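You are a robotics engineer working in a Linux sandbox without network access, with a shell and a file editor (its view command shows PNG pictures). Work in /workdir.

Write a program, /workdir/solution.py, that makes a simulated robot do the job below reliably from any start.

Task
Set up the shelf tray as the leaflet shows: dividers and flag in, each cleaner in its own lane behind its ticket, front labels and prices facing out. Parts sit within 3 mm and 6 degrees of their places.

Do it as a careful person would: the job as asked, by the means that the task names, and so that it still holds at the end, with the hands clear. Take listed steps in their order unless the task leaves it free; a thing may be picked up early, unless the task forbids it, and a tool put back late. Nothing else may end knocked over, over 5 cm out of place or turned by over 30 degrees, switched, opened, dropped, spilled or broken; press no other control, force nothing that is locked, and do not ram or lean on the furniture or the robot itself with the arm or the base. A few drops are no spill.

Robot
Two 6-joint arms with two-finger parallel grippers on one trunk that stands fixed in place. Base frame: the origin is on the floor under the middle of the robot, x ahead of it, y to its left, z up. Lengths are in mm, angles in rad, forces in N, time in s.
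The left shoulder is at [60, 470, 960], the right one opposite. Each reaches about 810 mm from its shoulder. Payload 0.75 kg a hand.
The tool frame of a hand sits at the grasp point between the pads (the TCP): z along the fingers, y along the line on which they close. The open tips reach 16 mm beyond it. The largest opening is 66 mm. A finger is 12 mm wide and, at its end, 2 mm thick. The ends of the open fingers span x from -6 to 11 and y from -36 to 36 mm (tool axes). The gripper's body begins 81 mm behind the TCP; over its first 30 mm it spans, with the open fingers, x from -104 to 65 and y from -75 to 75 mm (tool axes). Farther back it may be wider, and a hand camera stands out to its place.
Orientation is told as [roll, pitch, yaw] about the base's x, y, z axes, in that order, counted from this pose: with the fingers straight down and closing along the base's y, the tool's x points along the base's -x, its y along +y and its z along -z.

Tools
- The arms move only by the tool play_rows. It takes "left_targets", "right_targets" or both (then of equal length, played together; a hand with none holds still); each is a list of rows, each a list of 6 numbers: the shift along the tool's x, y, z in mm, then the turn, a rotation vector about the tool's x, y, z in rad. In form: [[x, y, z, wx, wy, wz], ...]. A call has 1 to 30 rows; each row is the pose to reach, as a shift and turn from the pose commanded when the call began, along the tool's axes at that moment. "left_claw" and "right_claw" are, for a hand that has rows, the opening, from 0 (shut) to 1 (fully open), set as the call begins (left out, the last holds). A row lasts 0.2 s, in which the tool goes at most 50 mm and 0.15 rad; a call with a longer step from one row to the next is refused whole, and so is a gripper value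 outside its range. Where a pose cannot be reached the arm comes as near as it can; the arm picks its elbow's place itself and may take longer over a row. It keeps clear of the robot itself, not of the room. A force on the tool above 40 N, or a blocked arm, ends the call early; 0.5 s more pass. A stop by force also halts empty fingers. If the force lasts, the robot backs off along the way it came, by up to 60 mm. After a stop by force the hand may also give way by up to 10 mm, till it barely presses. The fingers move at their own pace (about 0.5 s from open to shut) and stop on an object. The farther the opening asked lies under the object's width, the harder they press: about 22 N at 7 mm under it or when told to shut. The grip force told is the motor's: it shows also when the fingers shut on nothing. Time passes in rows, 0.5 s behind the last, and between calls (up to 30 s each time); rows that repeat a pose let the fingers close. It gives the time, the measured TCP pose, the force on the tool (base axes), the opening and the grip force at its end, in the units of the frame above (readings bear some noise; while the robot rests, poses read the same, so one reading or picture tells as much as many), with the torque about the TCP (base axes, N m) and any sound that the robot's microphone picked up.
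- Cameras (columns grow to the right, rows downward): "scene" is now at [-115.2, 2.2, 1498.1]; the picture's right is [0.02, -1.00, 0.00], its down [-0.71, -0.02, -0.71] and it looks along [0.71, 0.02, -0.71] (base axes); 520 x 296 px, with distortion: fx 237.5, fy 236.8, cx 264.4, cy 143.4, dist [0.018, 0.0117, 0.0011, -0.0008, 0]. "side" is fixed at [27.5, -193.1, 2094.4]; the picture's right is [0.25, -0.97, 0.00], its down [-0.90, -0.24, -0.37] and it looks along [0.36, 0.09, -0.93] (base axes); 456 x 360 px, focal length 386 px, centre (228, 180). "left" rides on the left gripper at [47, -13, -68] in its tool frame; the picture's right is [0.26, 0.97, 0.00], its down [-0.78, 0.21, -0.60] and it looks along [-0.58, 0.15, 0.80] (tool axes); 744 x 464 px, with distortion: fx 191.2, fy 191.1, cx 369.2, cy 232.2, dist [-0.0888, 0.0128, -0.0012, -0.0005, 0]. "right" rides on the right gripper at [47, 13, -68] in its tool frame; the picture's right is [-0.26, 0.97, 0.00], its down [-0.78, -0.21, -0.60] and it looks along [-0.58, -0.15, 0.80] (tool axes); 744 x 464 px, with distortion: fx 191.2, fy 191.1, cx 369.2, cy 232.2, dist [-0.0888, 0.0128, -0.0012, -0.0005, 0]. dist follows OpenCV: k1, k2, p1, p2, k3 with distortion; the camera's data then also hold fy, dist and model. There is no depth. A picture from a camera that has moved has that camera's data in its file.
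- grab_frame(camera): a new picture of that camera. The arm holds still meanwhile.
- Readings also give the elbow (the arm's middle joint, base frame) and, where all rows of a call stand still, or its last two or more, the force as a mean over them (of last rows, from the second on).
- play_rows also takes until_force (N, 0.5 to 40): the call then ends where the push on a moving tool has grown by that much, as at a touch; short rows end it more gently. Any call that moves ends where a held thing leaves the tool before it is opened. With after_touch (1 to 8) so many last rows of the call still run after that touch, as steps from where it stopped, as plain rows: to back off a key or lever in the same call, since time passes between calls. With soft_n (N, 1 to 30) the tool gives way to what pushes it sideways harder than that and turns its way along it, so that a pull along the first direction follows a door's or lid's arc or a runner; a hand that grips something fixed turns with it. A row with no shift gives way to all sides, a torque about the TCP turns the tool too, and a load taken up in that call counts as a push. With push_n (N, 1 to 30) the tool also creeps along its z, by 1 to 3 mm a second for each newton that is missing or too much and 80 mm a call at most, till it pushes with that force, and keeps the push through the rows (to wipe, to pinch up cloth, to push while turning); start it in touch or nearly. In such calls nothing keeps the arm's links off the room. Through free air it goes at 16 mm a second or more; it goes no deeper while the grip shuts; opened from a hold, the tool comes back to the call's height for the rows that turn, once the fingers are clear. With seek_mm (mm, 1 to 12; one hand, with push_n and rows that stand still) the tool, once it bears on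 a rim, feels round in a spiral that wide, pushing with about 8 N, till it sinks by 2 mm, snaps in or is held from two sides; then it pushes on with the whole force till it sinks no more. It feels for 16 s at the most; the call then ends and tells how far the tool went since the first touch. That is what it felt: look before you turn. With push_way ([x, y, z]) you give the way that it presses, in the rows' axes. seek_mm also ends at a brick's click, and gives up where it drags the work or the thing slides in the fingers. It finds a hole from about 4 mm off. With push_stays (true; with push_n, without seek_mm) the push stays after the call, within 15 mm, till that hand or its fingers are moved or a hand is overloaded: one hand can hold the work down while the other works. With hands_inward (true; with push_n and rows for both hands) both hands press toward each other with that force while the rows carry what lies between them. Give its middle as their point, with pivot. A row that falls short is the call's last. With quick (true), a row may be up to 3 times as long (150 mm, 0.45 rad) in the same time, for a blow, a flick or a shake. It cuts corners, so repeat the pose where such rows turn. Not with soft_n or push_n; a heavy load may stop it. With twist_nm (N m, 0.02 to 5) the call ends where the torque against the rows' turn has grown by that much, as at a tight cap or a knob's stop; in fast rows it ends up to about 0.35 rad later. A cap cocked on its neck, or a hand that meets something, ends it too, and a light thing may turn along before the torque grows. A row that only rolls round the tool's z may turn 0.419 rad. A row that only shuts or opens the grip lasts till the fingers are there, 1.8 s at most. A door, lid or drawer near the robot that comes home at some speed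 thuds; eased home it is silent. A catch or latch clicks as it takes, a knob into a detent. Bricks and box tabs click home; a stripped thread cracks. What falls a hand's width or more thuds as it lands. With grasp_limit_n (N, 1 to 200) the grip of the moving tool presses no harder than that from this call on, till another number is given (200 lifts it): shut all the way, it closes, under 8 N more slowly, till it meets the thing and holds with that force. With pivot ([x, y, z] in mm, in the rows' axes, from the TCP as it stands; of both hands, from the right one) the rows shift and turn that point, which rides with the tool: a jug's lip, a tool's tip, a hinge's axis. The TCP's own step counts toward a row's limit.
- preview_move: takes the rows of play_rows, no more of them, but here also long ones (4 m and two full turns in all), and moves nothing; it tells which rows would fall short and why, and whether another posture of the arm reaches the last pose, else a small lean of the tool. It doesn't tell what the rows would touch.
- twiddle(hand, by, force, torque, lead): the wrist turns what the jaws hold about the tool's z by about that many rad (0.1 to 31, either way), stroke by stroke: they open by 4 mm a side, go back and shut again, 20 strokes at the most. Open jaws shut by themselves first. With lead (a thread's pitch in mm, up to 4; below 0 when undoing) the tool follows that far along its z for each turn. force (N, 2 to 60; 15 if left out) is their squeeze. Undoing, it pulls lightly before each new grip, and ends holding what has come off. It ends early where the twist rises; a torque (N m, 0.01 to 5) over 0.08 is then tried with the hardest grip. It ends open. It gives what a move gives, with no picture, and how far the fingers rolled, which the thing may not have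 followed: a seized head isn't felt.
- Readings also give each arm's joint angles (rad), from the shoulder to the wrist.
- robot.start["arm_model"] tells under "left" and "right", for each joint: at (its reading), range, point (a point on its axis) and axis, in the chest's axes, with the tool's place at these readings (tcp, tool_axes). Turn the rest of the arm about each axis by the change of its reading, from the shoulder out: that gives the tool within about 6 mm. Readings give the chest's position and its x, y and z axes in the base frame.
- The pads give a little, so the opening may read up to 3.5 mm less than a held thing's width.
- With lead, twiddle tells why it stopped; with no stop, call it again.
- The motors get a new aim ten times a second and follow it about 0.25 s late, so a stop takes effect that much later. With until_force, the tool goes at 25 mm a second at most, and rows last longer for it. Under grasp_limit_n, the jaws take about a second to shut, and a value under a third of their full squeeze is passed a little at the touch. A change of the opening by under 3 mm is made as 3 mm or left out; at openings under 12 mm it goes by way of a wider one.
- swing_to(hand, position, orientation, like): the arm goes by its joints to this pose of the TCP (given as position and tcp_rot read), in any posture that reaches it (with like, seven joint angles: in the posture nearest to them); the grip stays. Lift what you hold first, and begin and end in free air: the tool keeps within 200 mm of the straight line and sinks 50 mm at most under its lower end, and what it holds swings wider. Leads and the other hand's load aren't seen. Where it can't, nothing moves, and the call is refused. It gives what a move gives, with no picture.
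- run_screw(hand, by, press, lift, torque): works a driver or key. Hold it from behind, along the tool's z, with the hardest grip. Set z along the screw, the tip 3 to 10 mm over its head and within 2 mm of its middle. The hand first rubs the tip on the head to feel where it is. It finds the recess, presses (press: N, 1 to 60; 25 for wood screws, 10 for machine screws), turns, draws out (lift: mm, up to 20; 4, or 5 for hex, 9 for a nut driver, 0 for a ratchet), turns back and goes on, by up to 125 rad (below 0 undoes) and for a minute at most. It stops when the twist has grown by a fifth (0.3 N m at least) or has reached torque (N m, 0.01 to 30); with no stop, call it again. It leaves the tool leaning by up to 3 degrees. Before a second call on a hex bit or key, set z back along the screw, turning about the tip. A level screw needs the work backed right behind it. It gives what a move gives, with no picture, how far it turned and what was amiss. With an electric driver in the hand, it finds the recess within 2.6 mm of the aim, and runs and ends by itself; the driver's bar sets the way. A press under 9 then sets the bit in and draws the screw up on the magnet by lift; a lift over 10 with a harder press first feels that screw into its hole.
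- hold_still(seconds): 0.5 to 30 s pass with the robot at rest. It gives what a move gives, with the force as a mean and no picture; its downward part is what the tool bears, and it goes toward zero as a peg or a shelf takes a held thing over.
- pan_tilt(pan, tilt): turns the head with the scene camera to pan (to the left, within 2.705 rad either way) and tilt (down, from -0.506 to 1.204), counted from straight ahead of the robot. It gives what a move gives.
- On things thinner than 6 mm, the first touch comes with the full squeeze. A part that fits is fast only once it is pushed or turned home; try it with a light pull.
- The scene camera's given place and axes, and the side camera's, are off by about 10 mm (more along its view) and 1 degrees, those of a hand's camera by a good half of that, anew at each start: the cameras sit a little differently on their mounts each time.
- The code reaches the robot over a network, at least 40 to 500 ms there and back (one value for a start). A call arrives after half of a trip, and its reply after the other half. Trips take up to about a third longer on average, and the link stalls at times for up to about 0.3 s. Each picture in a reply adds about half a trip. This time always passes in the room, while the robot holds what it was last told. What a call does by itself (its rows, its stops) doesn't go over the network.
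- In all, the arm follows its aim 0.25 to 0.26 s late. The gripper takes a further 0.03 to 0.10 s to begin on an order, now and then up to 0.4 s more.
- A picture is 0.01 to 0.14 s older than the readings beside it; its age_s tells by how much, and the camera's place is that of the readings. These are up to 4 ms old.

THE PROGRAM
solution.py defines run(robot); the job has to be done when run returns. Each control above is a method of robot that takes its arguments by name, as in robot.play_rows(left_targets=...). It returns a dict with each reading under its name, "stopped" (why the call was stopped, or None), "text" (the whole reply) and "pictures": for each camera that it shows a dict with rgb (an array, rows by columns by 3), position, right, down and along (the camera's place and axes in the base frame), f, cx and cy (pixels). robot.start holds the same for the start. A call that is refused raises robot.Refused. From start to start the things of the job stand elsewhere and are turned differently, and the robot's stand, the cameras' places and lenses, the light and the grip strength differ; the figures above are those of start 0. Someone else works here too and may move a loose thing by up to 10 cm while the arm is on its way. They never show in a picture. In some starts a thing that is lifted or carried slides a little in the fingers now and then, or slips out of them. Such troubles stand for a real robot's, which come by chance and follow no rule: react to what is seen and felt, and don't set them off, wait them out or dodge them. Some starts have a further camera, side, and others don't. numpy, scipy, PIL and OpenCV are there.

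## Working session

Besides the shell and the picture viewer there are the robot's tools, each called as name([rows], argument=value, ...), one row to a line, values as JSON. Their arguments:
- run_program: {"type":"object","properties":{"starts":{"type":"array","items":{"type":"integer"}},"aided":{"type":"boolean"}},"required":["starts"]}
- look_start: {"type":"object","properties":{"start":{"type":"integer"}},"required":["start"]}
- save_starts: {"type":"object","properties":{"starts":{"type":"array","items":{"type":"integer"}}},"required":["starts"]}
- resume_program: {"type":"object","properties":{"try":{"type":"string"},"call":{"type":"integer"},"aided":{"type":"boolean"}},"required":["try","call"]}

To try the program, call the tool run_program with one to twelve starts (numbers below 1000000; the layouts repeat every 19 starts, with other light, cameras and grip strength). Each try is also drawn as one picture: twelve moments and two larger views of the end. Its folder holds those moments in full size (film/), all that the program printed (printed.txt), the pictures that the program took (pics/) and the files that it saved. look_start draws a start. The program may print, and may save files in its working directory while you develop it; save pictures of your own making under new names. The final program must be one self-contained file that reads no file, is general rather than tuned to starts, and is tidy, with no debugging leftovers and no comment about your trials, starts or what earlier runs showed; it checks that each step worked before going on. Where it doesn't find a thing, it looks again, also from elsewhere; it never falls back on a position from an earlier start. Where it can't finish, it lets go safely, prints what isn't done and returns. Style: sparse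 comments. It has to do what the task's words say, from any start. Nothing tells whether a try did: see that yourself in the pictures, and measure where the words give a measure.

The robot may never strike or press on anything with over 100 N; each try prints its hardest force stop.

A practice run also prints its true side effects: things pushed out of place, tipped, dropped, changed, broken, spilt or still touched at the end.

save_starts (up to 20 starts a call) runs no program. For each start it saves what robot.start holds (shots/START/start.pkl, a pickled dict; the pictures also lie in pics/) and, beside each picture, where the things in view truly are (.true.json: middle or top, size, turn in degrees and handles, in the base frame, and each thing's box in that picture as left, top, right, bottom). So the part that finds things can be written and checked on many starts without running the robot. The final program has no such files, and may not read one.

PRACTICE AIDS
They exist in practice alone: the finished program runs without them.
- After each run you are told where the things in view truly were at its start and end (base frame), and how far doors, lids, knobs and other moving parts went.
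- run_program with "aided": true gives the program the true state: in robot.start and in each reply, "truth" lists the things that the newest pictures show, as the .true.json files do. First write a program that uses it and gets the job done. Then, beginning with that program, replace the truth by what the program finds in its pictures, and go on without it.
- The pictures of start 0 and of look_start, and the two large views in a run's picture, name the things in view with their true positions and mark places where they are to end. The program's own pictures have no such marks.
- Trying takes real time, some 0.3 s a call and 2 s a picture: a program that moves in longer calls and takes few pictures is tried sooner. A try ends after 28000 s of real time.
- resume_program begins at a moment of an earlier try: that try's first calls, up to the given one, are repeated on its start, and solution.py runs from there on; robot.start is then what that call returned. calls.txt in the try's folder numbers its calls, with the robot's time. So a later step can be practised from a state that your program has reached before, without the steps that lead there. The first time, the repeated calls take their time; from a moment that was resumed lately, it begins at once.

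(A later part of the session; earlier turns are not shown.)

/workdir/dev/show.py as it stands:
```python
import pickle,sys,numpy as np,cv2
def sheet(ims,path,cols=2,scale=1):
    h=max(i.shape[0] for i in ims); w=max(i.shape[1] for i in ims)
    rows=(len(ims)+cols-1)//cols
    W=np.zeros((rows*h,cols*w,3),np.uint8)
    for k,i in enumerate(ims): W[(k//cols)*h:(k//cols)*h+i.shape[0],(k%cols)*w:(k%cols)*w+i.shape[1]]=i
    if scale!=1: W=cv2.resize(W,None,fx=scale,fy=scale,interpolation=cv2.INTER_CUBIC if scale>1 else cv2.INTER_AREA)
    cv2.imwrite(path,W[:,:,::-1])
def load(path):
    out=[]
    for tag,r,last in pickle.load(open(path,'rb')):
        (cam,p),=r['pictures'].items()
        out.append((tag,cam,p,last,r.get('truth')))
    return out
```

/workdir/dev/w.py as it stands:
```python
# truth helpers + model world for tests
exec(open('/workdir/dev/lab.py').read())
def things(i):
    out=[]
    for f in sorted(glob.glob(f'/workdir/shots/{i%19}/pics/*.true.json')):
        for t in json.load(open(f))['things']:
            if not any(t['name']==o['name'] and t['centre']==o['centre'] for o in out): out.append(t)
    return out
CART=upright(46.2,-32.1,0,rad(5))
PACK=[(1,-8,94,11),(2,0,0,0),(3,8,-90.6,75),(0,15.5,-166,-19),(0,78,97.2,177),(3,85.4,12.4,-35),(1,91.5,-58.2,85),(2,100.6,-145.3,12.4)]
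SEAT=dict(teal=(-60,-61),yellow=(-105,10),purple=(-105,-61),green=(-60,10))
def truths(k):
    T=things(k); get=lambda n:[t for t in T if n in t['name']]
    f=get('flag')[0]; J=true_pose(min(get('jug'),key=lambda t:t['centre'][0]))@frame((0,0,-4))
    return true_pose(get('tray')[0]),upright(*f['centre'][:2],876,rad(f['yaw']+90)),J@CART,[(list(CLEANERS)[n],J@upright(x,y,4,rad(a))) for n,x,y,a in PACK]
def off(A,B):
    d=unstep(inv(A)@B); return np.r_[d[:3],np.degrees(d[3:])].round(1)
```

```bash
cd /workdir && cat dev/score.py; python3 dev/score.py 012 v | cut -c1-260 | head -60; grep -h "robot's body" runs/012_*/trace.txt | cut -c1-300 | head -5; cat dev/replay.py; cat dev/fake.py; cat tmp/dryall.sh; df -h /workdir | tail -1
```

```text
import sys,glob,re,pickle,os
import numpy as np
L=(121.3,43.2,-43.7,-129.)
G={'divider':[(0,y,921) for y in (79.2,7.2,-95)],'teal':[(-80.6,L[0],913)],'yellow':[(-80.6,L[1],913)],'purple':[(-80.6,L[2],913)],'green':[(-80.6,L[3],913)],'flag':[(82,0,1005)],
   'toilet':[(21,L[0],967),(-34,L[0],967)],'bathroom':[(20.5,L[1],978),(-34.5,L[1],978)],'floor':[(24,L[2],981),(-33,L[2],981)],'bleach':[(30.5,L[3],964),(-30,L[3],964)]}
def score(T):
    t=[x for x in T if 'tray' in x['name']][0]; a=np.radians(t['yaw']+90); R=np.array([[np.cos(a),np.sin(a)],[-np.sin(a),np.cos(a)]]); out=[]
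    for x in T:
        k=[k for k in G if k in x['name']]
        if not k: continue
        p=np.r_[R@(np.array(x['centre'][:2])-t['centre'][:2]),x['centre'][2]]; g=min(G[k[0]],key=lambda g:np.linalg.norm(p-g)); e=p-g; y=(x['yaw']-t['yaw']+180)%360-180
        bad=np.linalg.norm(e)>2.6 or abs(y)>4 or x.get('tilt',0)>3
        out.append((bad,f"{k[0][:4]}{'B' if g[0]>10 else 'F' if -40<g[0]<0 else ''}({e[0]:.0f},{e[1]:.0f},{e[2]:.0f};{y:.0f})"+'!!'*int(bad)))
    return out
if __name__=='__main__':
  for d in sorted(glob.glob(f'/workdir/runs/{sys.argv[1]}*')):
    s=open(d+'/trace.txt').read(); c=lambda p:len(re.findall(p,s))
    print(os.path.basename(d),re.findall(r'.*END cpu \d+|.*$',s.strip())[0][:34],{k:c(p) for k,p in dict(hops='PLAN',pickF='pick False',lowerF='lower False',inspF='inspect False',find='FIND',nogo='NOGO',noview='NOVIEW',fitF='FAIL',short='SHORT',jump='JUMP',odd='!!',over='OVERVIEW').items() if c(p)})
    m=re.search(r'TRUTH (.*)',s)
    T=eval(m.group(1)) if m else None
    if T: print('   ',' '.join(o for b,o in score(T) if b or len(sys.argv)>2))
012_start20 [1255 p490 2190s] END cpu 234 {'hops': 25, 'lowerF': 9, 'find': 1, 'fitF': 11, 'jump': 60, 'over': 1}
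    divi(-0,-0,0;1) divi(-0,1,0;0) divi(2,0,0;1) teal(-1,0,0;0) yell(-0,0,0;1) purp(0,-1,0;1) gree(2,-1,0;0) flagB(-3,0,1;0)!! bathB(-1,0,0;0) flooB(-0,0,0;1) bleaB(1,1,0;0) toilB(-1,1,0;1) toilF(-0,1,0;1) bleaF(3,1,0;3)!! bathF(-0,-1,0;1)
012_start21 [805 p300 1366s] END cpu 152 {'hops': 22, 'find': 2, 'fitF': 6, 'short': 1, 'jump': 27, 'odd': 3, 'over': 1}
    divi(0,-0,0;0) divi(-1,-0,0;0) divi(0,1,-1;0) teal(-0,-0,0;0) yell(-0,-0,0;0) purp(1,-0,0;0) gree(1,-1,0;0) flagB(0,0,0;0) bathB(-2,-1,0;0) flooB(0,1,0;1) bleaB(2,0,0;2) toilB(0,1,0;1) toilF(0,1,0;1) bleaF(2,0,0;3) bathF(0,-1,0;0)
012_start22 [917 p319 1490s] END cpu 168 {'hops': 23, 'lowerF': 1, 'find': 1, 'fitF': 11, 'jump': 12, 'over': 1}
    divi(-1,-0,0;0) divi(-0,-0,0;0) divi(-0,1,0;0) teal(-1,-1,0;0) yell(0,-1,0;0) purp(1,-1,0;0) gree(0,-1,0;0) flagB(-1,-0,0;1) bathB(-3,1,0;0)!! flooB(-1,-1,0;1) bleaB(-0,1,0;1) toilB(-1,0,0;0) toilF(-1,2,0;0) bleaF(-1,1,0;0) bathF(-1,1,0;1)
012_start23 [5441 p1876 10892s] END cpu 1378 {'hops': 82, 'pickF': 25, 'lowerF': 81, 'inspF': 148, 'find': 26, 'nogo': 687, 'noview': 203, 'fitF': 165, 'jump': 96, 'odd': 6, 'over': 55}
    divi(-0,-1,0;0) divi(1,1,0;0) divi(0,-1,-1;0) teal(160,426,-27;-1)!! yell(0,1,0;0) purp(-0,164,0;0)!! gree(1,84,0;0)!! flagB(22,611,-3;1)!! bathF(5,1,0;30)!! flooF(21,-295,-35;-20)!! bleaF(-47,-290,-8;63)!! toilF(13,-160,-56;-19)!! toilF(-48,-595,-8;76)!! 
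012_start25 [963 p353 1768s] END cpu 239 {'hops': 23, 'pickF': 2, 'lowerF': 4, 'inspF': 21, 'find': 4, 'nogo': 24, 'noview': 3, 'fitF': 48, 'short': 38, 'jump': 24, 'odd': 8, 'over': 7}
    divi(1,-0,0;0) divi(-0,-0,0;0) divi(-0,2,0;-1) teal(1,1,0;-1) yell(-0,-0,0;0) purp(-1,0,0;0) gree(-1,1,0;0) flagB(-1,-0,0;-1) bathB(-1,-1,0;0) flooB(1,-1,0;-1) bleaB(14,10,2;-12)!! toilB(-24,-245,1;-147)!! toilF(0,1,0;0) bleaF(-12,-1,40;4)!! bathF(0,-0,0;-
012_start26 [757 p271 1384s] END cpu 140 {'hops': 20, 'lowerF': 1, 'find': 1, 'fitF': 14, 'jump': 28, 'over': 1}
    divi(-0,-0,0;0) divi(1,-0,0;0) divi(1,-0,0;1) teal(-1,-0,0;0) yell(0,-0,0;0) purp(1,-2,0;0) gree(1,-0,0;0) flagB(-2,0,1;0) bathB(-1,-0,0;0) flooB(-1,1,0;0) bleaB(1,-1,0;1) toilB(-0,-0,0;1) toilF(1,1,0;0) bleaF(1,1,0;1) bathF(-2,1,0;0)
012_start27 [693 p245 1195s] END cpu 143 {'hops': 21, 'pickF': 1, 'find': 3, 'noview': 1, 'fitF': 15, 'jump': 16, 'over': 2}
    divi(-1,-0,0;0) divi(-1,-0,0;0) divi(-1,-0,0;0) teal(1,0,0;0) yell(0,1,0;0) purp(-0,0,0;0) gree(-1,-1,0;0) flagB(0,-0,0;-1) bathB(-3,-1,0;0)!! flooB(0,0,0;1) bleaB(0,0,0;-1) toilB(119,-13,-57;-4)!! toilF(0,0,0;1) bleaF(-0,-0,0;0) bathF(0,0,0;0)
012_start28 [1132 p416 1890s] END cpu 173 {'hops': 21, 'lowerF': 11, 'find': 1, 'fitF': 6, 'jump': 8, 'odd': 2, 'over': 1}
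    divi(-1,-1,0;0) divi(0,-0,0;0) divi(1,0,0;0) teal(0,-0,0;0) yell(-0,-1,0;0) purp(0,-0,0;0) gree(1,-1,0;0) flagB(-0,-0,0;-1) bathB(-3,-1,0;0)!! flooB(1,-1,0;0) bleaB(-1,1,0;1) toilB(-2,-1,0;-1) toilF(-1,-1,0;0) bleaF(3,-0,0;3) bathB(51,-460,-8;82)!!
[694 p253 1229s]    !! {'right hand out of reach, approached as far as the arm can': "row 3 (row 3: the arm would meet the robot's body; short by 35.0 mm and 0.0 rad)"}
[939 p349 1718s]    !! {'left hand out of reach, approached as far as the arm can': "row 9 (row 9: the arm would meet the robot's body; short by 26.0 mm and 0.052 rad)"}
[942 p349 1724s]    !! {'left hand out of reach, approached as far as the arm can': "row 8 (row 8: the arm would meet the robot's body; short by 27.0 mm and 0.0 rad)"}
[944 p349 1726s]    !! {'left hand out of reach, approached as far as the arm can': "row 1 (row 1: the arm would meet the robot's body; short by 9.0 mm and 0.017 rad)"}
[946 p349 1728s]    !! {'left hand out of reach, approached as far as the arm can': "row 1 (row 1: the arm would meet the robot's body; short by 7.0 mm and 0.017 rad)"}
exec(open('/workdir/dev/lab.py').read())
class Rob:
    class Refused(Exception): pass
    def __init__(s,start): s.start=start
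def read_log(name):
    F=open(f'/workdir/runs/{name}/log.pkl','rb'); x=pickle.load(F)
    if isinstance(x,dict): return x
    d=dict(start=x[1],log=[],snaps=[])
    while True:
        try: k,v=pickle.load(F)
        except Exception: return d
        d['log' if k=='log' else 'snaps'].append(v)
class Run:
    def __init__(s,name):
        s.name=name; s.d=read_log(name); s.files=sorted(glob.glob(f'/workdir/runs/{name}/pics/*.png'),key=lambda p:int(os.path.basename(p).split('_')[0])); s.files=[p for p in s.files if '/000_' not in p]; s.job=Job(Rob(s.d['start'])); s.snaps=s.d['snaps']; s.log=s.d['log']
    def truth(s,n):
        for k in range(s.snaps[n]['log'],-1,-1):
            if s.log[k][2].get('truth'): return s.log[k][2]['truth']
    def shot(s,n):
        j,sn=s.job,s.snaps[n]; N=j.belief.nodes
        j.belief.load(sn['states']); j.belief.P=sn['P'].astype(float)
        for node,p,name in zip(N,sn['parents'],sn['names']):
            node.parent=None if p is None else N[p]
            if name and name!=node.name: node.name=name; node.shape=Shape(ticket_pieces(TICKETS.get(name.split()[0],WHITE)))
        j.known[:]=[N[i] for i in sn['known']]; j.tickets=[N[i] for i in sn['tickets']]
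        for b,f in zip(j.bottles,sn['facing']): b.facing=f.copy()
        for a,v in zip(j.arms,sn['arms']):
            a.__dict__.update(v); a.held=None if v['held'] is None else N[v['held']]
        arm=dict(L=j.left,R=j.right,S=None)[sn['who']]; lens=N[sn['lens']]
        pic=s.log[sn['log']][2]['pictures'][arm.side if arm else 'scene']
        if 'rgb' not in pic: pic=dict(pic,rgb=cv2.imread(s.files[n])[...,::-1])
        sh=Shot(pic,lens,j.known); sh.raw=pic['rgb']; sh.arm=arm
        for each in j.arms: sh.hands+=each.fingers(lens,inv(each.camera.state)) if each is arm else each.fingers(None,each.pose())+[Body(None,'hand',HAND,None,each.pose())]
        return sh
    def true_of(s,n,part,anchor=None):
        """true pose of a part, carried over to the believed frame through the tray"""
        T=s.truth(n); key=part.name.split()[0]; tr=[t for t in T if 'tray' in t['name']]; c=[t for t in T if key in t['name']]
        if not tr or not c: return None
        A=s.job.tray.pose()@inv(true_pose(tr[0])); P=[A@true_pose(t) for t in c]; P=min(P,key=lambda P:norm(P[:3,3]-part.pose()[:3,3]))
        return P if norm(P[:3,3]-part.pose()[:3,3])<25 else None
def crop(im,sh,body,S=2,m=25):
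    uv=sh.pixel(put(body.pose(),body.shape.corners)); uv=uv[uv[:,0]>-999]; a=np.maximum(uv.min(0)-m,0).astype(int); b=np.minimum(uv.max(0)+m,sh.size).astype(int)
    return im[a[1]*S:b[1]*S,a[0]*S:b[0]*S]
def tile(ims,path,H=420,W=1500):
    rows=[[]]
    for im in ims:
        k=min(H/im.shape[0],W/2/im.shape[1]); im=cv2.resize(im,None,fx=k,fy=k,interpolation=cv2.INTER_AREA); im=np.pad(im,((0,H+2-im.shape[0]),(0,3),(0,0)))
        if sum(x.shape[1] for x in rows[-1])+im.shape[1]>W: rows.append([])
        rows[-1].append(im)
    rows=[np.hstack(r) for r in rows]; w=max(r.shape[1] for r in rows)
    cv2.imwrite(path,np.vstack([np.pad(r,((0,0),(0,w-r.shape[1]),(0,0))) for r in rows])[...,::-1])
class Set(Run):
    def __init__(s,name):
        s.items=pickle.load(open(f'/workdir/tmp/set_{name}.pkl','rb')); s.job=Job(Rob(s.items[0]['start'])); s.snaps={}; s.log={}; s.T={}
        for it in s.items: s.snaps[it['n']]=it['snap']; s.log[it['snap']['log']]=(0,0,dict(pictures=dict(left=it['pic'],right=it['pic']))); s.T[it['n']]=it['truth']
    def truth(s,n): return s.T[n]
    def __iter__(s):
        for it in s.items: sh=s.shot(it['n']); yield it['n'],sh,s.job.belief.nodes[it['b']]
# kinematic stand-in: no pictures, perception = truth; checks the planner on all layouts
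exec(open('/workdir/dev/w.py').read())
class Fake:
    def __init__(s,k):
        s.start=pickle.load(open(f'/workdir/shots/{k}/start.pkl','rb')); s.T={a:reading(s.start,a) for a in ('left','right')}; s.gap=dict(left=66,right=66); s.calls=s.rows=s.pics=0; s.bow=dict(left=1,right=1)
    def play_rows(s,**a):
        s.calls+=1
        for side in s.T:
            if side+'_targets' in a:
                R=np.array(a[side+'_targets']); assert len(R)<=30; s.rows+=len(R); P=[np.eye(4)]+[step(r) for r in R]
                for x,y in zip(P,P[1:]):
                    d=unstep(inv(x)@y); assert norm(d[:3])<=50 and norm(d[3:])<=.15,d
                s.T[side]=s.T[side]@P[-1]
                if side+'_claw' in a: s.gap[side]=max(66*a[side+'_claw'],s.width)
        r=dict(stopped=None)
        for side,T in s.T.items():
            M=T[:3,:3]@DOWN; r[side+'_position']=T[:3,3]; r[side+'_tcp_rot']=[np.arctan2(M[2,1],M[2,2]),-np.arcsin(M[2,0]),np.arctan2(M[1,0],M[0,0])]; r[side+'_finger_gap']=s.gap[side]; r[side+'_joint angles']=[s.bow[side]]*7
        return r
    def pan_tilt(s,**a): pass
    class Refused(Exception): pass
    def swing_to(s,**a): raise s.Refused
_send=Arm.send
def send(s,aims,**o): s.robot.bow[s.side]=np.sign(aims[-1,4]); return _send(s,aims,**o)
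Arm.send=send
Arm.lag=lambda s,Q:(0*Q,0*Q+1e-4)
def desc(G): z=G[:3,2]; return f'az{np.degrees(np.arctan2(z[1],z[0])):.0f} t{np.degrees(np.arccos(np.clip(-z[2],-1,1))):.0f}{"u" if G[2,0]<1e-6 else "T"}'
class Dry(Job):
    def shoot(s,arm=None): s.robot.pics+=1
    def match(s,shot,body): return True
    def calibrate(s,arm,shots): return True
    def face(s,shot,part): return True
    def sure(s,part): return True
    def hunt(s,shots,body,parent,middle,reach,count=6):
        tr,ho,ca,bots=s.truth
        if body in s.bottles: body.reset(s.carton,inv(ca)@[T for n,T in bots if n==body.name][s.bottles.index(body)%2],SEATED)
        else: body.reset(None,dict(tray=tr,holder=ho,carton=ca)[body.name],SEATED)
        s.known+=[b for b in s.group(body) if b not in s.known]; return True
    def name_tickets(s,shots):
        s.tickets=[s.tickets[TICKET_SEATS.index(SEAT[c])] for c in TICKETS]
        for t,c in zip(s.tickets,TICKETS): t.name=c
        return True
    def plan(s,part,goal):
        r=Job.plan(s,part,goal); arm,k,place,left=r; s.robot.width=part.width; G=part.grasps[k]
        c=[s.effort(arm,part,[p],G[None],part.bows[k])[0].min() for p in (Place(part.parent,part.state),place)]
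        s.out.append(f"{part.name[:4]}:{arm.side[0].upper()} {desc(part.pose()@G)}>{desc(place.pose()@G)}"+('' if place is goal else f'@{place.anchor.name[0]}{place.T[1,3]:.0f}')+f' {c[0]:.0f},{c[1]:.0f}'+' FLIP'*int(part.bows[k]<0)); s.hops_+=1
        return r
    def go(s,arm,T,opening=None,bow=1):
        r=Job.go(s,arm,T,opening,bow)
        if not r: s.out.append(f'NOGO-{arm.side}{T[:3,3].round()}')
        return r
    def view(s,arm,targets,*a,**k):
        r=Job.view(s,arm,targets,*a,**k)
        if VERB: s.out.append(f'<{desc(arm.pose())} d{norm(arm.camera.pose()[:3,3]-targets.mean(0)):.0f}>')
        if not r: s.out.append('NOVIEW')
        return r
VERB='v' in sys.argv
def layout(k):
    if k<19: return truths(k)
    g=np.random.default_rng(k); x,y=g.uniform(365,510),g.uniform(-15,125)
    J=lambda dx,dy: upright(x+dx+g.uniform(-20,20),y+dy+g.uniform(-20,20),876,rad(g.uniform(-9,9)))
    tr,ho,ca=J(0,0),J(28,437),J(8,-395); j=ca@inv(CART)
    return tr,ho,ca,[(list(CLEANERS)[n],j@upright(x,y,4,rad(a))) for n,x,y,a in PACK]
def dry(k,truth=None):
    truth=layout(k); t0=time.time(); r=Fake(k%19); r.width=0; j=Dry(r); j.truth=truth or truths(k); j.out=[]; j.hops_=0
    try:
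        j.survey()
        goals={}
        for part,goal in j.steps(): j.bring(part,goal); goals[part]=goal
        j.review(goals)
        res='ok'
    except Stuck as e: res=f'STUCK {e}'
    print(k,res,'tray',j.truth[0][:2,3],f'hops {j.hops_} calls {r.calls} rows {r.rows} pics {r.pics} {time.time()-t0:.0f}s'); 
    if 'q' not in sys.argv or res!='ok' or any('NO' in o for o in j.out): print('   ',' | '.join(j.out),flush=True)
if __name__=='__main__':
    for k in eval(sys.argv[1]): dry(k)
cd /workdir; export OMP_NUM_THREADS=1
python3 dev/fake.py "${A:-range(0,10)}" v $@ > tmp/dryA.txt 2>&1 & python3 dev/fake.py "${B:-range(10,19)}" v $@ > tmp/dryB.txt 2>&1; wait
python3 - <<'F'
for f in 'AB':
    L=open(f'/workdir/tmp/dry{f}.txt').read().split('\n')
    for a,b in zip(L[::2],L[1::2]):
        print(a)
        w=b.split(' | ')
        bad=[i for i,x in enumerate(w) if 'NO' in x]
        if bad:
            i=bad[0]; j=max(k for k in range(i+1) if ':' in w[k] or k==0)
            print('     ',len(bad),' | '.join(w[j:i+2]))
        elif 'STUCK' in a: print('     ',' | '.join(x for x in w if ':' in x)[-300:])
F
/dev/vda        252G  7.7G   74G  10% /
```

```bash
cd /workdir && for k in bathroom bleach flag; do for r in 011_start{0,5,7,12} 012_start{20,21,22,25,26,27,28}; do grep -h "RELEASED $k" runs/$r/trace.txt | sed "s/^/$r /" | cut -c1-190; done; done; cat dev/lab.py; cat dev/w.py | head -40
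```

```text
011_start0 [506 p158 991s]  RELEASED bathroom cleaner [-0.  -0.2 -0.  -0.  -0.  -0.1] true-bel [0.1 2.3 0.  0.4] | tray true-bel [ 0.2  1.9 -0.   0.3]
011_start0 [538 p165 1056s]  RELEASED bathroom cleaner [-1.7 -0.7 -0.1  0.  -0.1 -0.4] true-bel [-0.5  1.4 -0.   0.7] | tray true-bel [ 0.2  1.7 -0.1  0.3]
011_start0 [733 p215 1445s]  RELEASED bathroom cleaner [ 0.6 -0.7 -0.  -0.1  0.   1.4] true-bel [-0.3  3.4  0.6  1.5] | tray true-bel [ 0.1  1.5 -0.2  0.1]
011_start0 [762 p222 1505s]  RELEASED bathroom cleaner [-1.8 -0.5 -0.1 -0.  -0.   0. ] true-bel [-0.5  1.6 -0.2  1.2] | tray true-bel [ 0.1  1.4 -0.2  0.2]
011_start5 [462 p146 809s]  RELEASED bathroom cleaner [-0.3  0.6 -0.1  0.  -0.1 -0.3] true-bel [ 5.6  1.2 -0.1  1.6] | tray true-bel [ 5.5  1.3 -0.   0.3]
011_start5 [490 p153 856s]  RELEASED bathroom cleaner [-1.   1.3 -0.  -0.  -0.   0.9] true-bel [3.7 1.1 0.1 0.3] | tray true-bel [ 5.8  1.4 -0.   0.2]
011_start5 [646 p192 1144s]  RELEASED bathroom cleaner [ 0.7  1.8 -0.  -0.1  0.   0.5] true-bel [4.8 3.7 0.1 2. ] | tray true-bel [ 5.5  1.4 -0.1  0.2]
011_start5 [675 p199 1198s]  RELEASED bathroom cleaner [ 0.3 -0.1 -0.  -0.  -0.   0. ] true-bel [ 5.2  1.3 -0.   1.2] | tray true-bel [ 5.7  1.5 -0.1  0.2]
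011_start7 [565 p180 948s]  RELEASED bathroom cleaner [ 0.1  1.4 -0.1  0.1 -0.1 -0.4] true-bel [ 2.9 -0.6  0.   0.3] | tray true-bel [ 3.6 -0.  -0.2 -0.1]
011_start7 [730 p221 1246s]  RELEASED bathroom cleaner [-0.3  0.5 -0.  -0.  -0.  -0.6] true-bel [ 3.7  2.3 -0.1  1.9] | tray true-bel [ 3.4 -0.1 -0.1  0.1]
011_start7 [757 p228 1296s]  RELEASED bathroom cleaner [-0.2  0.4  0.  -0.  -0.  -0.5] true-bel [ 3.8 -0.7 -0.   1.5] | tray true-bel [ 3.4 -0.1 -0.1  0.1]
011_start12 [415 p124 821s]  RELEASED bathroom cleaner [-1.3  0.4 -0.  -0.  -0.  -1.4] true-bel [-2.2 -2.2  0.2  1.4] | tray true-bel [-2.2 -2.4  0.1 -1. ]
011_start12 [443 p131 873s]  RELEASED bathroom cleaner [-0.3  1.3 -0.1 -0.  -0.   1.5] true-bel [-1.5 -3.1  0.1 -1.3] | tray true-bel [-1.8 -2.4  0.1 -0.8]
011_start12 [691 p193 1375s]  RELEASED bathroom cleaner [-0.9  1.5  0.  -0.1 -0.1 -0.4] true-bel [-7.7 -1.5  0.  -1. ] | tray true-bel [-2.  -2.9 -0.1 -1. ]
011_start12 [729 p203 1454s]  RELEASED bathroom cleaner [-0.1 -0.1 -0.   0.  -0.1  0. ] true-bel [-1.7 -2.6 -0.  -1.1] | tray true-bel [-2.1 -2.5 -0.1 -1. ]
012_start20 [474 p169 868s]  RELEASED bathroom cleaner [ 0.4  0.4 -0.   0.1 -0.1 -0.7] true-bel [ 0.9 -2.8 -0.1 -0.3] | tray true-bel [ 1.1 -2.1 -0.1 -1. ]
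012_start20 [513 p183 939s]  RELEASED bathroom cleaner [-0.6 -1.9 -0.1 -0.1 -0.  -0. ] true-bel [ 1.2 -1.7  0.  -0.9] | tray true-bel [ 1.3 -2.3 -0.1 -0.9]
012_start20 [541 p193 984s]  RELEASED bathroom cleaner [-0.4 -0.5 -0.  -0.   0.   0.3] true-bel [ 1. -2. -0. -1.] | tray true-bel [ 1.5 -2.3 -0.1 -0.8]
012_start20 [996 p379 1740s]  RELEASED bathroom cleaner [-1.4 -0.9 -0.   0.1  0.1  0.4] true-bel [-0.3 -0.8  1.2  0. ] | tray true-bel [ 1.  -1.6 -0.1 -0.7]
012_start20 [1125 p443 1918s]  RELEASED bathroom cleaner [ 0.2 -1.5 -0.   0.1 -0.  -0.4] true-bel [-0.3 -1.3  0.8 -0.4] | tray true-bel [ 1.  -1.6 -0.1 -0.7]
012_start20 [1169 p459 2000s]  RELEASED bathroom cleaner [ 0.2 -1.1 -0.   0.  -0.   0. ] true-bel [ 1.1 -0.8 -0.2  0.3] | tray true-bel [ 1.1 -1.6 -0.  -0.7]
012_start21 [411 p151 680s]  RELEASED bathroom cleaner [ 0.5 -0.5 -0.1 -0.  -0.1  0.5] true-bel [ 1.7  1.3 -0.2 -0.6] | tray true-bel [ 3.2  2.1 -0.1 -0.2]
012_start21 [666 p253 1096s]  RELEASED bathroom cleaner [-0.2 -0.1  0.  -0.1 -0.  -0.8] true-bel [3.9 2.6 0.4 1.2] | tray true-bel [ 2.2  2.  -0.3 -0.3]
012_start21 [699 p265 1157s]  RELEASED bathroom cleaner [-0.5  0.2 -0.   0.   0.   0.2] true-bel [ 3.8  1.9  0.  -0.6] | tray true-bel [ 2.1  2.1 -0.3 -0.3]
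012_start21 [731 p275 1213s]  RELEASED bathroom cleaner [ 0.8 -0.9 -0.1 -0.  -0.1  0.3] true-bel [ 2.7  2.2 -0.1 -0.6] | tray true-bel [ 2.3  2.3 -0.3 -0.3]
012_start22 [444 p149 742s]  RELEASED bathroom cleaner [ 1.9  0.4  0.1 -0.1 -0.   0.9] true-bel [ 4.8  2.6 -0.4 -0.1] | tray true-bel [0.3 2.5 0.1 0.1]
012_start22 [498 p169 825s]  RELEASED bathroom cleaner [-1.   0.7 -0.1 -0.  -0.2 -0.3] true-bel [-1.   2.8  0.2  0.3] | tray true-bel [0.2 2.3 0.1 0. ]
012_start22 [800 p279 1266s]  RELEASED bathroom cleaner [ 0.4 -0.3 -0.  -0.   0.2 -1.6] true-bel [2.  3.1 0.1 0.3] | tray true-bel [ 0.8  2.1 -0.   0.3]
012_start22 [834 p291 1324s]  RELEASED bathroom cleaner [-0.2  0.9 -0.  -0.  -0.  -0.4] true-bel [0.4 2.4 0.2 1.5] | tray true-bel [ 0.7  2.1 -0.   0.2]
012_start25 [449 p164 815s]  RELEASED bathroom cleaner [-1.   1.2 -0.1  0.  -0.  -0.5] true-bel [-1.5 -1.9 -0.1  0.8] | tray true-bel [-1.8 -1.3 -0.1  0.3]
012_start25 [479 p174 865s]  RELEASED bathroom cleaner [-1.1 -1.  -0.  -0.  -0.   0.1] true-bel [-1.6 -0.9 -0.1 -0.8] | tray true-bel [-1.6 -1.3 -0.1  0.3]
012_start25 [746 p272 1314s]  RELEASED bathroom cleaner [-0.5  0.1 -0.  -0.   0.   0.2] true-bel [-2.1 -0.3  0.1 -1. ] | tray true-bel [-1.9 -0.8 -0.1  0.2]
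012_start25 [780 p282 1380s]  RELEASED bathroom cleaner [-1.5 -1.3 -0.   0.  -0.1 -0.6] true-bel [-1.8 -0.8 -0.1 -1.3] | tray true-bel [-1.8 -0.8 -0.1  0.1]
012_start25 [808 p292 1427s]  RELEASED bathroom cleaner [ 0.  -0.6 -0.  -0.  -0.  -0.2] true-bel [-1.5 -0.4 -0.1 -0.7] | tray true-bel [-1.8 -0.8 -0.1  0.1]
012_start26 [473 p172 850s]  RELEASED bathroom cleaner [-0.3 -0.  -0.   0.  -0.   0.3] true-bel [ 3.8  0.4  0.1 -0.3] | tray true-bel [ 4.2  0.7 -0.1 -0. ]
012_start26 [654 p236 1168s]  RELEASED bathroom cleaner [-0.3 -0.7 -0.   0.  -0.  -0. ] true-bel [ 4.7  1.9 -0.1  1.1] | tray true-bel [ 4.   0.6 -0.   0.1]
012_start26 [683 p246 1223s]  RELEASED bathroom cleaner [-0.5  1.  -0.   0.  -0.1  0.3] true-bel [ 2.9  0.2  0.1 -0.2] | tray true-bel [ 4.2  0.4 -0.   0.1]
012_start27 [420 p151 690s]  RELEASED bathroom cleaner [-1.  -0.3 -0.  -0.  -0.1  1.1] true-bel [-4.2 -2.  -0.2 -1.6] | tray true-bel [-3.2 -1.6 -0.1 -0.6]
012_start27 [586 p210 980s]  RELEASED bathroom cleaner [-0.2 -0.   0.  -0.1  0.  -0.7] true-bel [-5.2 -2.1  0.1  1. ] | tray true-bel [-4.4 -2.  -0.2 -0.7]
012_start27 [616 p220 1039s]  RELEASED bathroom cleaner [-0.  -0.1 -0.  -0.  -0.   0.4] true-bel [-3.7 -1.1 -0.1 -1. ] | tray true-bel [-4.7 -2.  -0.2 -0.6]
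012_start28 [389 p137 703s]  RELEASED bathroom cleaner [-0.6  0.9 -0.1 -0.1 -0.  -0.3] true-bel [ 6.1 -1.4  0.2 -0.2] | tray true-bel [ 5.6 -1.3 -0.  -0.4]
012_start28 [420 p147 753s]  RELEASED bathroom cleaner [-1.2 -0.1 -0.  -0.  -0.1  0.3] true-bel [ 5.1 -1.8 -0.1 -0.8] | tray true-bel [ 5.9 -1.3 -0.  -0.5]
012_start28 [787 p283 1338s]  RELEASED bathroom cleaner [-1.6  0.4 -0.  -0.  -0.   0.2] true-bel [3.9 0.  1.1 0.1] | tray true-bel [ 5.5 -0.7 -0.2 -0.5]
011_start0 [594 p179 1174s]  RELEASED bleach [-0.9 -0.  -0.1  0.  -0.   0. ] true-bel [-0.   2.1  0.1  1.1] | tray true-bel [-0.1  1.6 -0.1  0.2]
011_start0 [815 p237 1614s]  RELEASED bleach [-0.7  0.3 -0.   0.  -0.   0.3] true-bel [ 0.6  1.7 -0.   0.9] | tray true-bel [ 0.1  1.6 -0.2  0.2]
011_start5 [543 p167 954s]  RELEASED bleach [ 0.   0.7 -0.  -0.  -0.   0.3] true-bel [-0.4  2.5 -0.3 -1.3] | tray true-bel [ 5.4  1.5 -0.1  0. ]
011_start5 [739 p216 1317s]  RELEASED bleach [-2.3  1.  -0.1 -0.  -0.1 -0.5] true-bel [ 5.8  1.5 -0.2 -0.4] | tray true-bel [ 5.5  1.6 -0.1  0.2]
011_start5 [785 p227 1390s]  RELEASED bleach [-3.   0.9 -0.1  0.1 -0.1 -1.5] true-bel [ 5.3  1.7 -0.3  0.6] | tray true-bel [ 5.3  1.7 -0.1  0.2]
011_start5 [832 p238 1466s]  RELEASED bleach [-3.  -1.1 -0.1 -0.  -0.1 -0.3] true-bel [ 6.1  1.5 -0.3  1.5] | tray true-bel [ 5.3  1.5 -0.1  0.2]
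011_start5 [860 p245 1510s]  RELEASED bleach [-0.1 -0.4 -0.   0.  -0.  -0.2] true-bel [ 2.2  1.8 -0.3  0.4] | tray true-bel [ 5.3  1.7 -0.1  0.2]
011_start7 [626 p196 1053s]  RELEASED bleach [ 0.4  0.  -0.1  0.  -0.   0.3] true-bel [ 4.4  0.4 -0.4 -0.3] | tray true-bel [ 3.6  0.2 -0.2 -0.1]
011_start7 [833 p247 1434s]  RELEASED bleach [-0.4 -0.4 -0.1  0.  -0.  -0.2] true-bel [ 4.7  0.7 -0.3  0.3] | tray true-bel [ 3.5  0.2 -0.1  0.1]
011_start12 [510 p147 1021s]  RELEASED bleach [-0.6  0.1 -0.1 -0.  -0.   0.1] true-bel [-3.9 -2.7  0.2 51.9] | tray true-bel [-2.5 -2.5  0.  -1.1]
011_start12 [799 p220 1598s]  RELEASED bleach [-1.5 -1.3 -0.  -0.   0.  -0.2] true-bel [-4.  -2.6  0.1  0.2] | tray true-bel [-2.2 -2.6 -0.1 -1. ]
012_start20 [644 p229 1172s]  RELEASED bleach [ 0.4  0.3 -0.1 -0.  -0.  -1. ] true-bel [ 0.1 -2.1  0.1  0.2] | tray true-bel [ 1.6 -2.  -0.1 -0.7]
012_start20 [1243 p486 2149s]  RELEASED bleach [ 1.4  0.3 -0.1  0.   0.   0.3] true-bel [ 0.9 -0.8  0.1  1.9] | tray true-bel [ 1.1 -1.5 -0.  -0.8]
012_start21 [547 p209 897s]  RELEASED bleach [-0.4  0.2 -0.   0.   0.   0.1] true-bel [ 4.4  1.3 -0.2  1.5] | tray true-bel [ 2.3  1.6 -0.2 -0.4]
012_start21 [793 p296 1326s]  RELEASED bleach [-0.5  0.2 -0.   0.   0.  -0.1] true-bel [ 4.   2.6 -0.   2.7] | tray true-bel [ 2.1  2.5 -0.3 -0.4]
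012_start22 [605 p203 992s]  RELEASED bleach [-0.8  0.5 -0.1 -0.  -0.  -0.5] true-bel [ 0.8  3.  -0.1  1.5] | tray true-bel [0.3 2.8 0.1 0. ]
012_start22 [905 p315 1453s]  RELEASED bleach [-1.5  0.5 -0.1 -0.  -0.1 -0.1] true-bel [ 1.4  2.6 -0.1  0.2] | tray true-bel [ 0.8  2.7 -0.   0.1]
012_start25 [615 p226 1084s]  RELEASED bleach [-0.1  0.7 -0.  -0.  -0.   0.5] true-bel [-1.4 -1.6 -0.2 -0.4] | tray true-bel [-1.8 -1.1 -0.1  0.1]
012_start26 [544 p196 975s]  RELEASED bleach [ 1.1 -0.4 -0.   0.   0.   0.6] true-bel [ 4.8  0.5 -0.5  0.5] | tray true-bel [ 4.4  0.8 -0.1  0.1]
012_start26 [745 p267 1344s]  RELEASED bleach [ 0.8  1.1 -0.   0.   0.  -0. ] true-bel [ 4.2  0.7 -0.3  1.1] | tray true-bel [ 4.4  0.7 -0.   0. ]
012_start27 [485 p173 803s]  RELEASED bleach [ 0.4  0.8 -0.1  0.   0.  -0.4] true-bel [-5.2 -2.4 -0.  -1.1] | tray true-bel [-4.1 -1.8 -0.1 -0.5]
012_start27 [681 p241 1159s]  RELEASED bleach [-0.8 -0.5 -0.  -0.   0.  -0.4] true-bel [-5.9 -1.7  0.1 -0.2] | tray true-bel [-5.3 -2.  -0.3 -0.6]
012_start28 [498 p175 886s]  RELEASED bleach [-1.2  0.8 -0.   0.   0.1  0. ] true-bel [ 5.2 -1.2  0.4  0.5] | tray true-bel [ 5.8 -1.1  0.  -0.5]
012_start28 [1120 p412 1855s]  RELEASED bleach [ 1.8  0.1  0.  -0.   0.1 -0.1] true-bel [ 4.9 -0.6  0.4  2.6] | tray true-bel [ 5.3 -0.6 -0.2 -0.5]
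011_start0 [382 p125 750s]  RELEASED flag [-0.3 -0.3  0.   0.1 -0.1  0.4] true-bel [ 1.2  2.6  0.  -1.2] | tray true-bel [0.6 1.9 0.  0.2]
011_start5 [378 p125 656s]  RELEASED flag [-0.  -0.2  0.  -0.   0.  -0. ] true-bel [ 5.3  1.9  0.  -0.7] | tray true-bel [ 5.3  1.4 -0.   0.3]
011_start7 [464 p155 777s]  RELEASED flag [-0.   0.2  0.   0.1 -0.1  0.2] true-bel [ 3.9 -0.1 -0.3  0.8] | tray true-bel [ 3.5 -0.3 -0.2  0.1]
011_start12 [319 p101 627s]  RELEASED flag [-0.2 -0.2  0.  -0.2  0.2 -0.3] true-bel [-2.1 -3.7 -0.2  0.4] | tray true-bel [-2.2 -2.5  0.  -0.9]
012_start20 [338 p115 626s]  RELEASED flag [-0.2 -0.2 -0.1 -0.1 -1.  -0.1] true-bel [ 0.5 -3.   0.1 -0.7] | tray true-bel [ 1.4 -2.4 -0.1 -0.7]
012_start21 [299 p109 492s]  RELEASED flag [-0.1 -0.2  0.  -0.1  0.3  0.2] true-bel [ 2.7  2.7 -0.3 -0.1] | tray true-bel [ 3.   2.6 -0.1  0.1]
012_start22 [333 p109 565s]  RELEASED flag [-0.2 -0.1  0.   0.3 -0.1  0.1] true-bel [-0.1  3.4  0.   1. ] | tray true-bel [0.2 3.  0.1 0.1]
012_start25 [315 p113 546s]  RELEASED flag [-0.2 -0.3  0.   0.   0.   0.1] true-bel [-2.1 -1.5 -0.2 -0.8] | tray true-bel [-1.5 -1.  -0.1  0.3]
012_start26 [410 p150 734s]  RELEASED flag [-0.1 -0.2  0.1  0.1 -0.7 -0.1] true-bel [ 3.4  0.7 -0.2  0.1] | tray true-bel [ 3.7  0.4 -0.1  0. ]
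012_start27 [324 p117 529s]  RELEASED flag [-0.1 -0.1  0.  -0.1  0.2 -0.3] true-bel [-4.4 -2.8 -0.2 -1. ] | tray true-bel [-4.4 -1.9  0.1 -0.3]
012_start28 [274 p89 511s]  RELEASED flag [-0.1  0.   0.  -0.2  0.1 -0.1] true-bel [ 4.9 -2.2 -0.2 -1.3] | tray true-bel [ 5.4 -1.5 -0.  -0.4]
import sys,os,pickle,json,glob,time
sys.path.insert(0,'/workdir/dev')
for _f in sorted(glob.glob('/workdir/src/[a-z]_*.py')): exec(compile(open(_f).read(),_f,'exec'))
from show import sheet,load
np.set_printoptions(precision=2,suppress=True,linewidth=180)
def canvas(shot,S=2): return cv2.resize((255*np.clip(shot.rgb/230.,0,1)**.8).astype(np.uint8),None,fx=S,fy=S,interpolation=cv2.INTER_CUBIC)
def dots(im,uv,col,S=2,r=14):
    for p in uv: cv2.circle(im,(int((p[0]+.5)*S*16-8),int((p[1]+.5)*S*16-8)),r,col,-1,cv2.LINE_AA,4)
    return im
def overlay(shot,bodies,S=2,im=None,pitch=3):
    im=canvas(shot,S) if im is None else im
    o=Outline(shot,bodies,pitch,5000)
    if len(o.P):
        r,t=o.match(shot,.7); g=(np.abs(r)<1)&(t>.3); dots(im,o.uv[g],(0,255,0),S); dots(im,o.uv[~g],(255,0,0),S)
    return im
def tool_of(r,side):
    a=r[side+'_tcp_rot']; return frame(r[side+'_position'],turn(2,a[2])@turn(1,a[1])@turn(0,a[0])@DOWN)
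def true_pose(t): return upright(*t['centre'][:2],t['foot_top_z'][0],rad(t['yaw']+90))
def rays(sh,pitch=4.):
    u,v=np.meshgrid(np.arange(0,sh.size[0],pitch),np.arange(0,sh.size[1],pitch)); uv=np.c_[u.ravel(),v.ravel()].astype(float)
    xy=cv2.undistortPointsIter(uv[:,None],np.array([[sh.f[0],0,sh.centre[0]],[0,sh.f[1],sh.centre[1]],[0,0,1]]),sh.dist,None,None,(3,50,1e-6))[:,0]
    return uv,put(sh.camera.pose(),np.c_[xy,np.ones(len(xy))]*100)
exec(open('/workdir/dev/ba.py').read())
# truth helpers + model world for tests
exec(open('/workdir/dev/lab.py').read())
def things(i):
    out=[]
    for f in sorted(glob.glob(f'/workdir/shots/{i%19}/pics/*.true.json')):
        for t in json.load(open(f))['things']:
            if not any(t['name']==o['name'] and t['centre']==o['centre'] for o in out): out.append(t)
    return out
CART=upright(46.2,-32.1,0,rad(5))
PACK=[(1,-8,94,11),(2,0,0,0),(3,8,-90.6,75),(0,15.5,-166,-19),(0,78,97.2,177),(3,85.4,12.4,-35),(1,91.5,-58.2,85),(2,100.6,-145.3,12.4)]
SEAT=dict(teal=(-60,-61),yellow=(-105,10),purple=(-105,-61),green=(-60,10))
def truths(k):
    T=things(k); get=lambda n:[t for t in T if n in t['name']]
    f=get('flag')[0]; J=true_pose(min(get('jug'),key=lambda t:t['centre'][0]))@frame((0,0,-4))
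    return true_pose(get('tray')[0]),upright(*f['centre'][:2],876,rad(f['yaw']+90)),J@CART,[(list(CLEANERS)[n],J@upright(x,y,4,rad(a))) for n,x,y,a in PACK]
def off(A,B):
    d=unstep(inv(A)@B); return np.r_[d[:3],np.degrees(d[3:])].round(1)
```

```bash
cd /workdir && cat dev/t.sh dev/e.sh; dev/t.sh 012_start22 465 500 "fit|face" | cut -c1-200; dev/t.sh 012_start27 396 421 "face" | cut -c1-200
```

```text
#!/bin/bash
# t.sh RUN FROM TO [grep -v pattern]
awk -v a=$2 -v b=$3 '{n=substr($1,2)+0} n>=a&&n<=b' /workdir/runs/$1/trace.txt | grep -Ev "${4:-XXXX}" | sed -E 's/ +/ /g; s/\[ /[/g; s/ [0-9]+s\]/]/; s/\. / /g; s/\.\]/]/g' | cut -c1-${W:-170}
#!/bin/bash
# e.sh RUN [extra pattern]: main events
grep -E "PLAN|pick False|lower False|FIND|OVERV|LETGO|REVIEW|!!|NOGO|NOVIEW${2:+|$2}" /workdir/runs/$1/trace.txt | sed -E 's/ +/ /g; s/\[ /[/g; s/ [0-9]+s\]/]/; s/\. / /g; s/\.\]/]/g; s/true-bel.*//' | cut -c1-${W:-130}
[465 p155] glide r [491.1 14.7 1064.1] miss [-0.9 -0.2 0.1] [-0.1 0 -0 ] F [10.1 12.9 -0.5] 
[466 p155] glide r [491.1 14.7 1063.7] miss [0.2 0 3 ] [-0.2 -0.5 0.1] F [-2.7 -2.3 -1.5] 
[467 p155] glide r [491.1 14.7 1063.3] miss [0.6 0.9 0.1] [-0 0 -0.1] F [-7.7 -9.9 -5.3] 
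[468 p155] glide r [491.1 14.7 1057.6] miss [-0.8 -0.7 0.9] [0.3 -0 0.1] F [9.7 11.9 -0.8] T
[470 p157] inspect True vs place [-1.9 -0 -0.4 0 -0.1 -0.3] sd [0.7 0.5 0.3 0.2 0.3 0.5] gap 25.3 true-bel [-0.1 2.8 0.5 0.3] | tray true-bel [0.2 2.6 0.1 0 ]
[471 p157] glide r [491.1 14.6 1066.8] miss [0.2 -0.7 -0.9] [-0 0.2 -0 ] F [-6.9 -8.9 -5.5] T
[472 p157] glide r [491.1 14.6 1068.8] miss [-0.2 -0.6 -1.6] [0 0.4 0.1] F [-6.7 -8.2 -6.2] 
[476 p161] inspect True vs place [-2.3 -1.5 8.7 -0.2 0 0.1] sd [0.6 0.4 0.3 0.2 0.3 0.4] gap 25.3 true-bel [0.2 2.9 -0.6 -0 ] | tray true-bel [0.2 2.5 0.1 0.1]
[477 p161] glide r [491.9 15.3 1063.9] miss [-0.6 -0.6 -1.1] [-0 0.5 -0 ] F [0 -0.3 0 ] 
[478 p161] glide r [491.9 15.3 1063.5] miss [-0.2 -0.3 -1.6] [0.2 0.2 -0.1] F [6.6 6.8 -2.9] 
[479 p161] glide r [491.9 15.3 1063.1] miss [-0.3 0.1 4.2] [0.1 -0.4 -0 ] F [1.2 2.8 -6.2] 
[480 p161] glide r [491.9 15.3 1057.4] miss [1.2 1 0.8] [-0.2 -0.6 0.7] F [-0.3 0.9 2.7] T
[482 p163] inspect True vs place [-1.2 4 -0 0.6 0.3 -0.3] sd [0.7 0.5 0.3 0.2 0.3 0.4] gap 25.3 true-bel [-0.7 2.7 0.1 0.4] | tray true-bel [0.2 2.6 0.1 0.1]
[483 p163] glide r [491.7 15.1 1066.4] miss [-0.1 0.1 3.9] [-0.1 -0.4 0 ] F [0.9 0.7 -6.9] T
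[484 p163] glide r [491.7 15.1 1068.4] miss [0.4 1 -0 ] [0.1 -0 -0.2] F [-7.3 -9.8 -5.2] 
[486 p165] inspect True vs place [-0.6 1.5 10 -0.1 -0 0.1] sd [0.6 0.5 0.3 0.2 0.3 0.4] gap 25.3 true-bel [-0.7 3 0.1 -0 ] | tray true-bel [0.2 2.6 0.1 0.1]
[487 p165] glide r [491.6 15 1063.9] miss [-0.7 -1.6 0.9] [0.1 0 0.1] F [2.5 3.2 -4.7] 
[488 p165] glide r [491.6 15 1063.5] miss [0.1 1.6 0.1] [-0.3 -0.3 0.2] F [-7.3 -9 -5.9] 
[489 p165] glide r [491.6 15 1063.1] miss [-0.4 -1 -1.1] [0.1 0.3 -0.2] F [9 10.8 -0.8] 
[490 p165] glide r [491.6 15 1062.7] miss [0.3 0.8 2 ] [-0.1 -0.4 -0.1] F [3 2 -1.1] 
[491 p165] glide r [491.6 15 1057.4] miss [0.3 0.3 0.6] [-0.2 -0.4 -0.1] F [7.6 9.2 3.7] T
[493 p167] inspect True vs place [-0.8 2.1 -0.5 0.3 -0.1 0.2] sd [0.6 0.5 0.3 0.2 0.3 0.4] gap 25.3 true-bel [-0.3 2.2 0.6 -0.1] | tray true-bel [0.2 2.6 0.1 0.1]
[493 p167] lower True
[494 p167] grip right 52 -> 52.4
[495 p167] glide r [492.6 14.1 1073.1] miss [0.8 0.6 -0.2] [-0.1 -0.4 0.3] F [-7 -8.9 -3 ] T
[496 p167] glide r [492.5 14.1 1106.7] miss [-0 1.2 -0.8] [0 0.1 0.2] F [-7.2 -9.7 -4.7] T
[498 p169] RELEASED bathroom cleaner [-1 0.7 -0.1 -0 -0.2 -0.3] true-bel [-1 2.8 0.2 0.3] | tray true-bel [0.2 2.3 0.1 0 ]
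[498 p169] PLAN floor cleaner right [402 -393 1064] az38 t35u > [490 -67 1071] az41 t35u goal true-bel [2.9 1.7 -0.2 1.1] | tray true-bel [0.2 2.3 0.1 0 ]
[499 p169] go left [360 -58 1020] az0 t65u ok [1 -0.5 1.5 -0.2 0.1 0.3] bow 1
[500 p169] go right [402 -393 1112] az38 t35u ok [-2 2.4 0.4 -0 -0.2 -0.1] bow 1
[396 p139] grip left 0 -> 25.4
[397 p139] glide l [358.8 -165.7 1054.8] miss [0.1 -0.1 -0.3] [0 0.1 -0.1] F [-2.9 13.5 -4.8] T
[398 p139] glide l [358.8 -165.7 1094.8] miss [-1.1 -0.2 -1 ] [0.3 0.1 -0.2] F [-4.2 14.4 -7.1] T
[398 p139] pick True gap 25.4
[400 p139] go left [410 153 1134] az-59 t60u ok [1.2 0.3 0.9 -0 -0 0 ] bow 1
[401 p140] fit R139 tray q=0.77 [-0 0.4 0.4 0 -0 0 ]
[401 p140] fit R139 bathroom cleaner q=0.76 [0.2 1.6 0.2 0.5 -0 0.6]
[402 p141] fit L140 tray q=0.89 [0.1 -0.5 0.3 0 -0.1 -0 ]
[402 p141] fit L140 bathroom cleaner q=0.54 JUMP [5 -2.9 -0.3 -1.3 -2 -1.6]
[403 p142] fit R141 tray q=0.77 [-0.1 -0 -0 -0 0 -0 ]
[403 p142] fit R141 bathroom cleaner q=0.7 [-1.1 2 0 0.8 0.4 0.3]
[404 p143] fit L142 tray q=0.9 [0.1 0 0.1 0 -0 0 ]
[404 p143] fit L142 bathroom cleaner q=0.53 [0.1 -0.1 -0 -0.1 -0.1 -0.1]
[404 p143] inspect True vs place [4.8 0.9 76.2 -0.2 -1.6 -0.5] sd [0.8 0.7 0.4 0.4 0.3 0.5] gap 25.4 true-bel [-4.3 -1.6 -0.4 -0.9] | tray true-bel [-4.2 -1.8 -0.1 -0.3]
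[405 p143] glide l [410.8 152.4 1131.3] miss [-0.6 -0.8 -0.1] [0.2 0.2 0.1] F [-4.5 3.7 -4 ] 
[406 p143] glide l [410.8 152.4 1095.3] miss [0.1 0.5 -1 ] [0 0.2 0 ] F [0.3 -0.4 0.4] 
[407 p143] glide l [410.8 152.4 1065.3] miss [-1 -0.8 -0.8] [0 -0 0.1] F [0.1 1.6 0.8] 
[408 p144] fit R143 tray q=0.78 [-0 -0 -0 -0 0 -0]
[408 p144] fit R143 bathroom cleaner q=0.73 [-0.2 0.2 -0.2 0.2 0.1 0.1]
[409 p145] fit L144 tray q=0.83 [0.9 0.2 -0.3 0.1 -0.2 0.3]
[409 p145] fit L144 bathroom cleaner q=0.64 [0.2 -0.1 0 -0.1 -0.1 -0.1]
[409 p145] inspect True vs place [-1.8 -0.9 8.6 -0 0.2 -0.2] sd [0.7 0.8 0.4 0.4 0.3 0.4] gap 25.4 true-bel [-4.7 -2.5 -0.8 -1.1] | tray true-bel [-4.1 -1.8 -0.1 -0.4]
[410 p145] glide l [410.6 152.6 1060.9] miss [0.8 0.4 0.4] [-0.2 0.1 -0.2] F [-1.3 -0.4 -0.4] 
[411 p145] glide l [410.6 152.6 1054.4] miss [0.4 0.5 1.4] [-0.2 -0.3 -0.4] F [-0.5 1 3.2] T
[412 p146] fit R145 tray q=0.77 [-0 -0 0 -0 0 -0]
[412 p146] fit R145 bathroom cleaner q=0.75 [0 -0.1 0 0 0 0.1]
[413 p147] fit L146 tray q=0.71 [0.3 0 -0.1 -0 -0.1 0.1]
[413 p147] fit L146 bathroom cleaner q=0.61 [0.1 -0.1 0.1 -0 -0 -0.1]
[413 p147] inspect True vs place [0.1 -1.1 -0 -0.4 0.1 0.4] sd [0.7 0.9 0.3 0.4 0.3 0.3] gap 25.4 true-bel [-4.5 -2 -0.2 -0.8] | tray true-bel [-4.1 -1.8 -0.1 -0.4]
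[413 p147] lower True
[414 p147] grip left 52 -> 52.4
[415 p147] glide l [410.6 152.3 1070 ] miss [-0.9 -0 2.3] [0.1 -0.2 0.1] F [0.8 -1.4 -4.4] T
[416 p147] glide l [410.5 152.3 1103.6] miss [-1 -0.3 1.7] [-0 -0.2 0.2] F [1.8 -1.2 -2.2] T
[417 p148] fit R147 tray q=0.76 [-0.1 -0 -0 -0 0 -0 ]
[417 p148] fit R147 bathroom cleaner q=0.79 [-0.6 1.1 -0.1 -0 -0 0.4]
[418 p149] fit L148 tray q=0.89 JUMP [-1 0.2 0.2 0.1 -0.1 0.3]
[418 p149] fit L148 bathroom cleaner q=0.86 [-0.2 0.1 0 -0 -0 0 ]
[419 p150] fit R149 tray q=0.79 [0.8 -0.2 -0 -0 0 -0.2]
[419 p150] fit R149 bathroom cleaner q=0.76 [-0 0.1 -0 0 0 0.2]
[420 p151] fit L150 tray q=0.89 [-0 0.1 0 0 -0 -0 ]
[420 p151] fit L150 bathroom cleaner q=0.86 [-0.1 0 0 -0 -0 -0 ]
[420 p151] RELEASED bathroom cleaner [-1 -0.3 -0 -0 -0.1 1.1] true-bel [-4.2 -2 -0.2 -1.6] | tray true-bel [-3.2 -1.6 -0.1 -0.6]
[420 p151] PLAN floor cleaner right [369 -261 1062] az60 t48u > [416 62 1071] az61 t48u goal true-bel [-8.3 -1.7 0.4 -0.2] | tray true-bel [-3.2 -1.6 -0.1 -0.6]
[421 p151] go left [272 104 1077] az-15 t50u ok [-0.3 -0.8 0.2 0.1 0.3 0.2] bow 1
```

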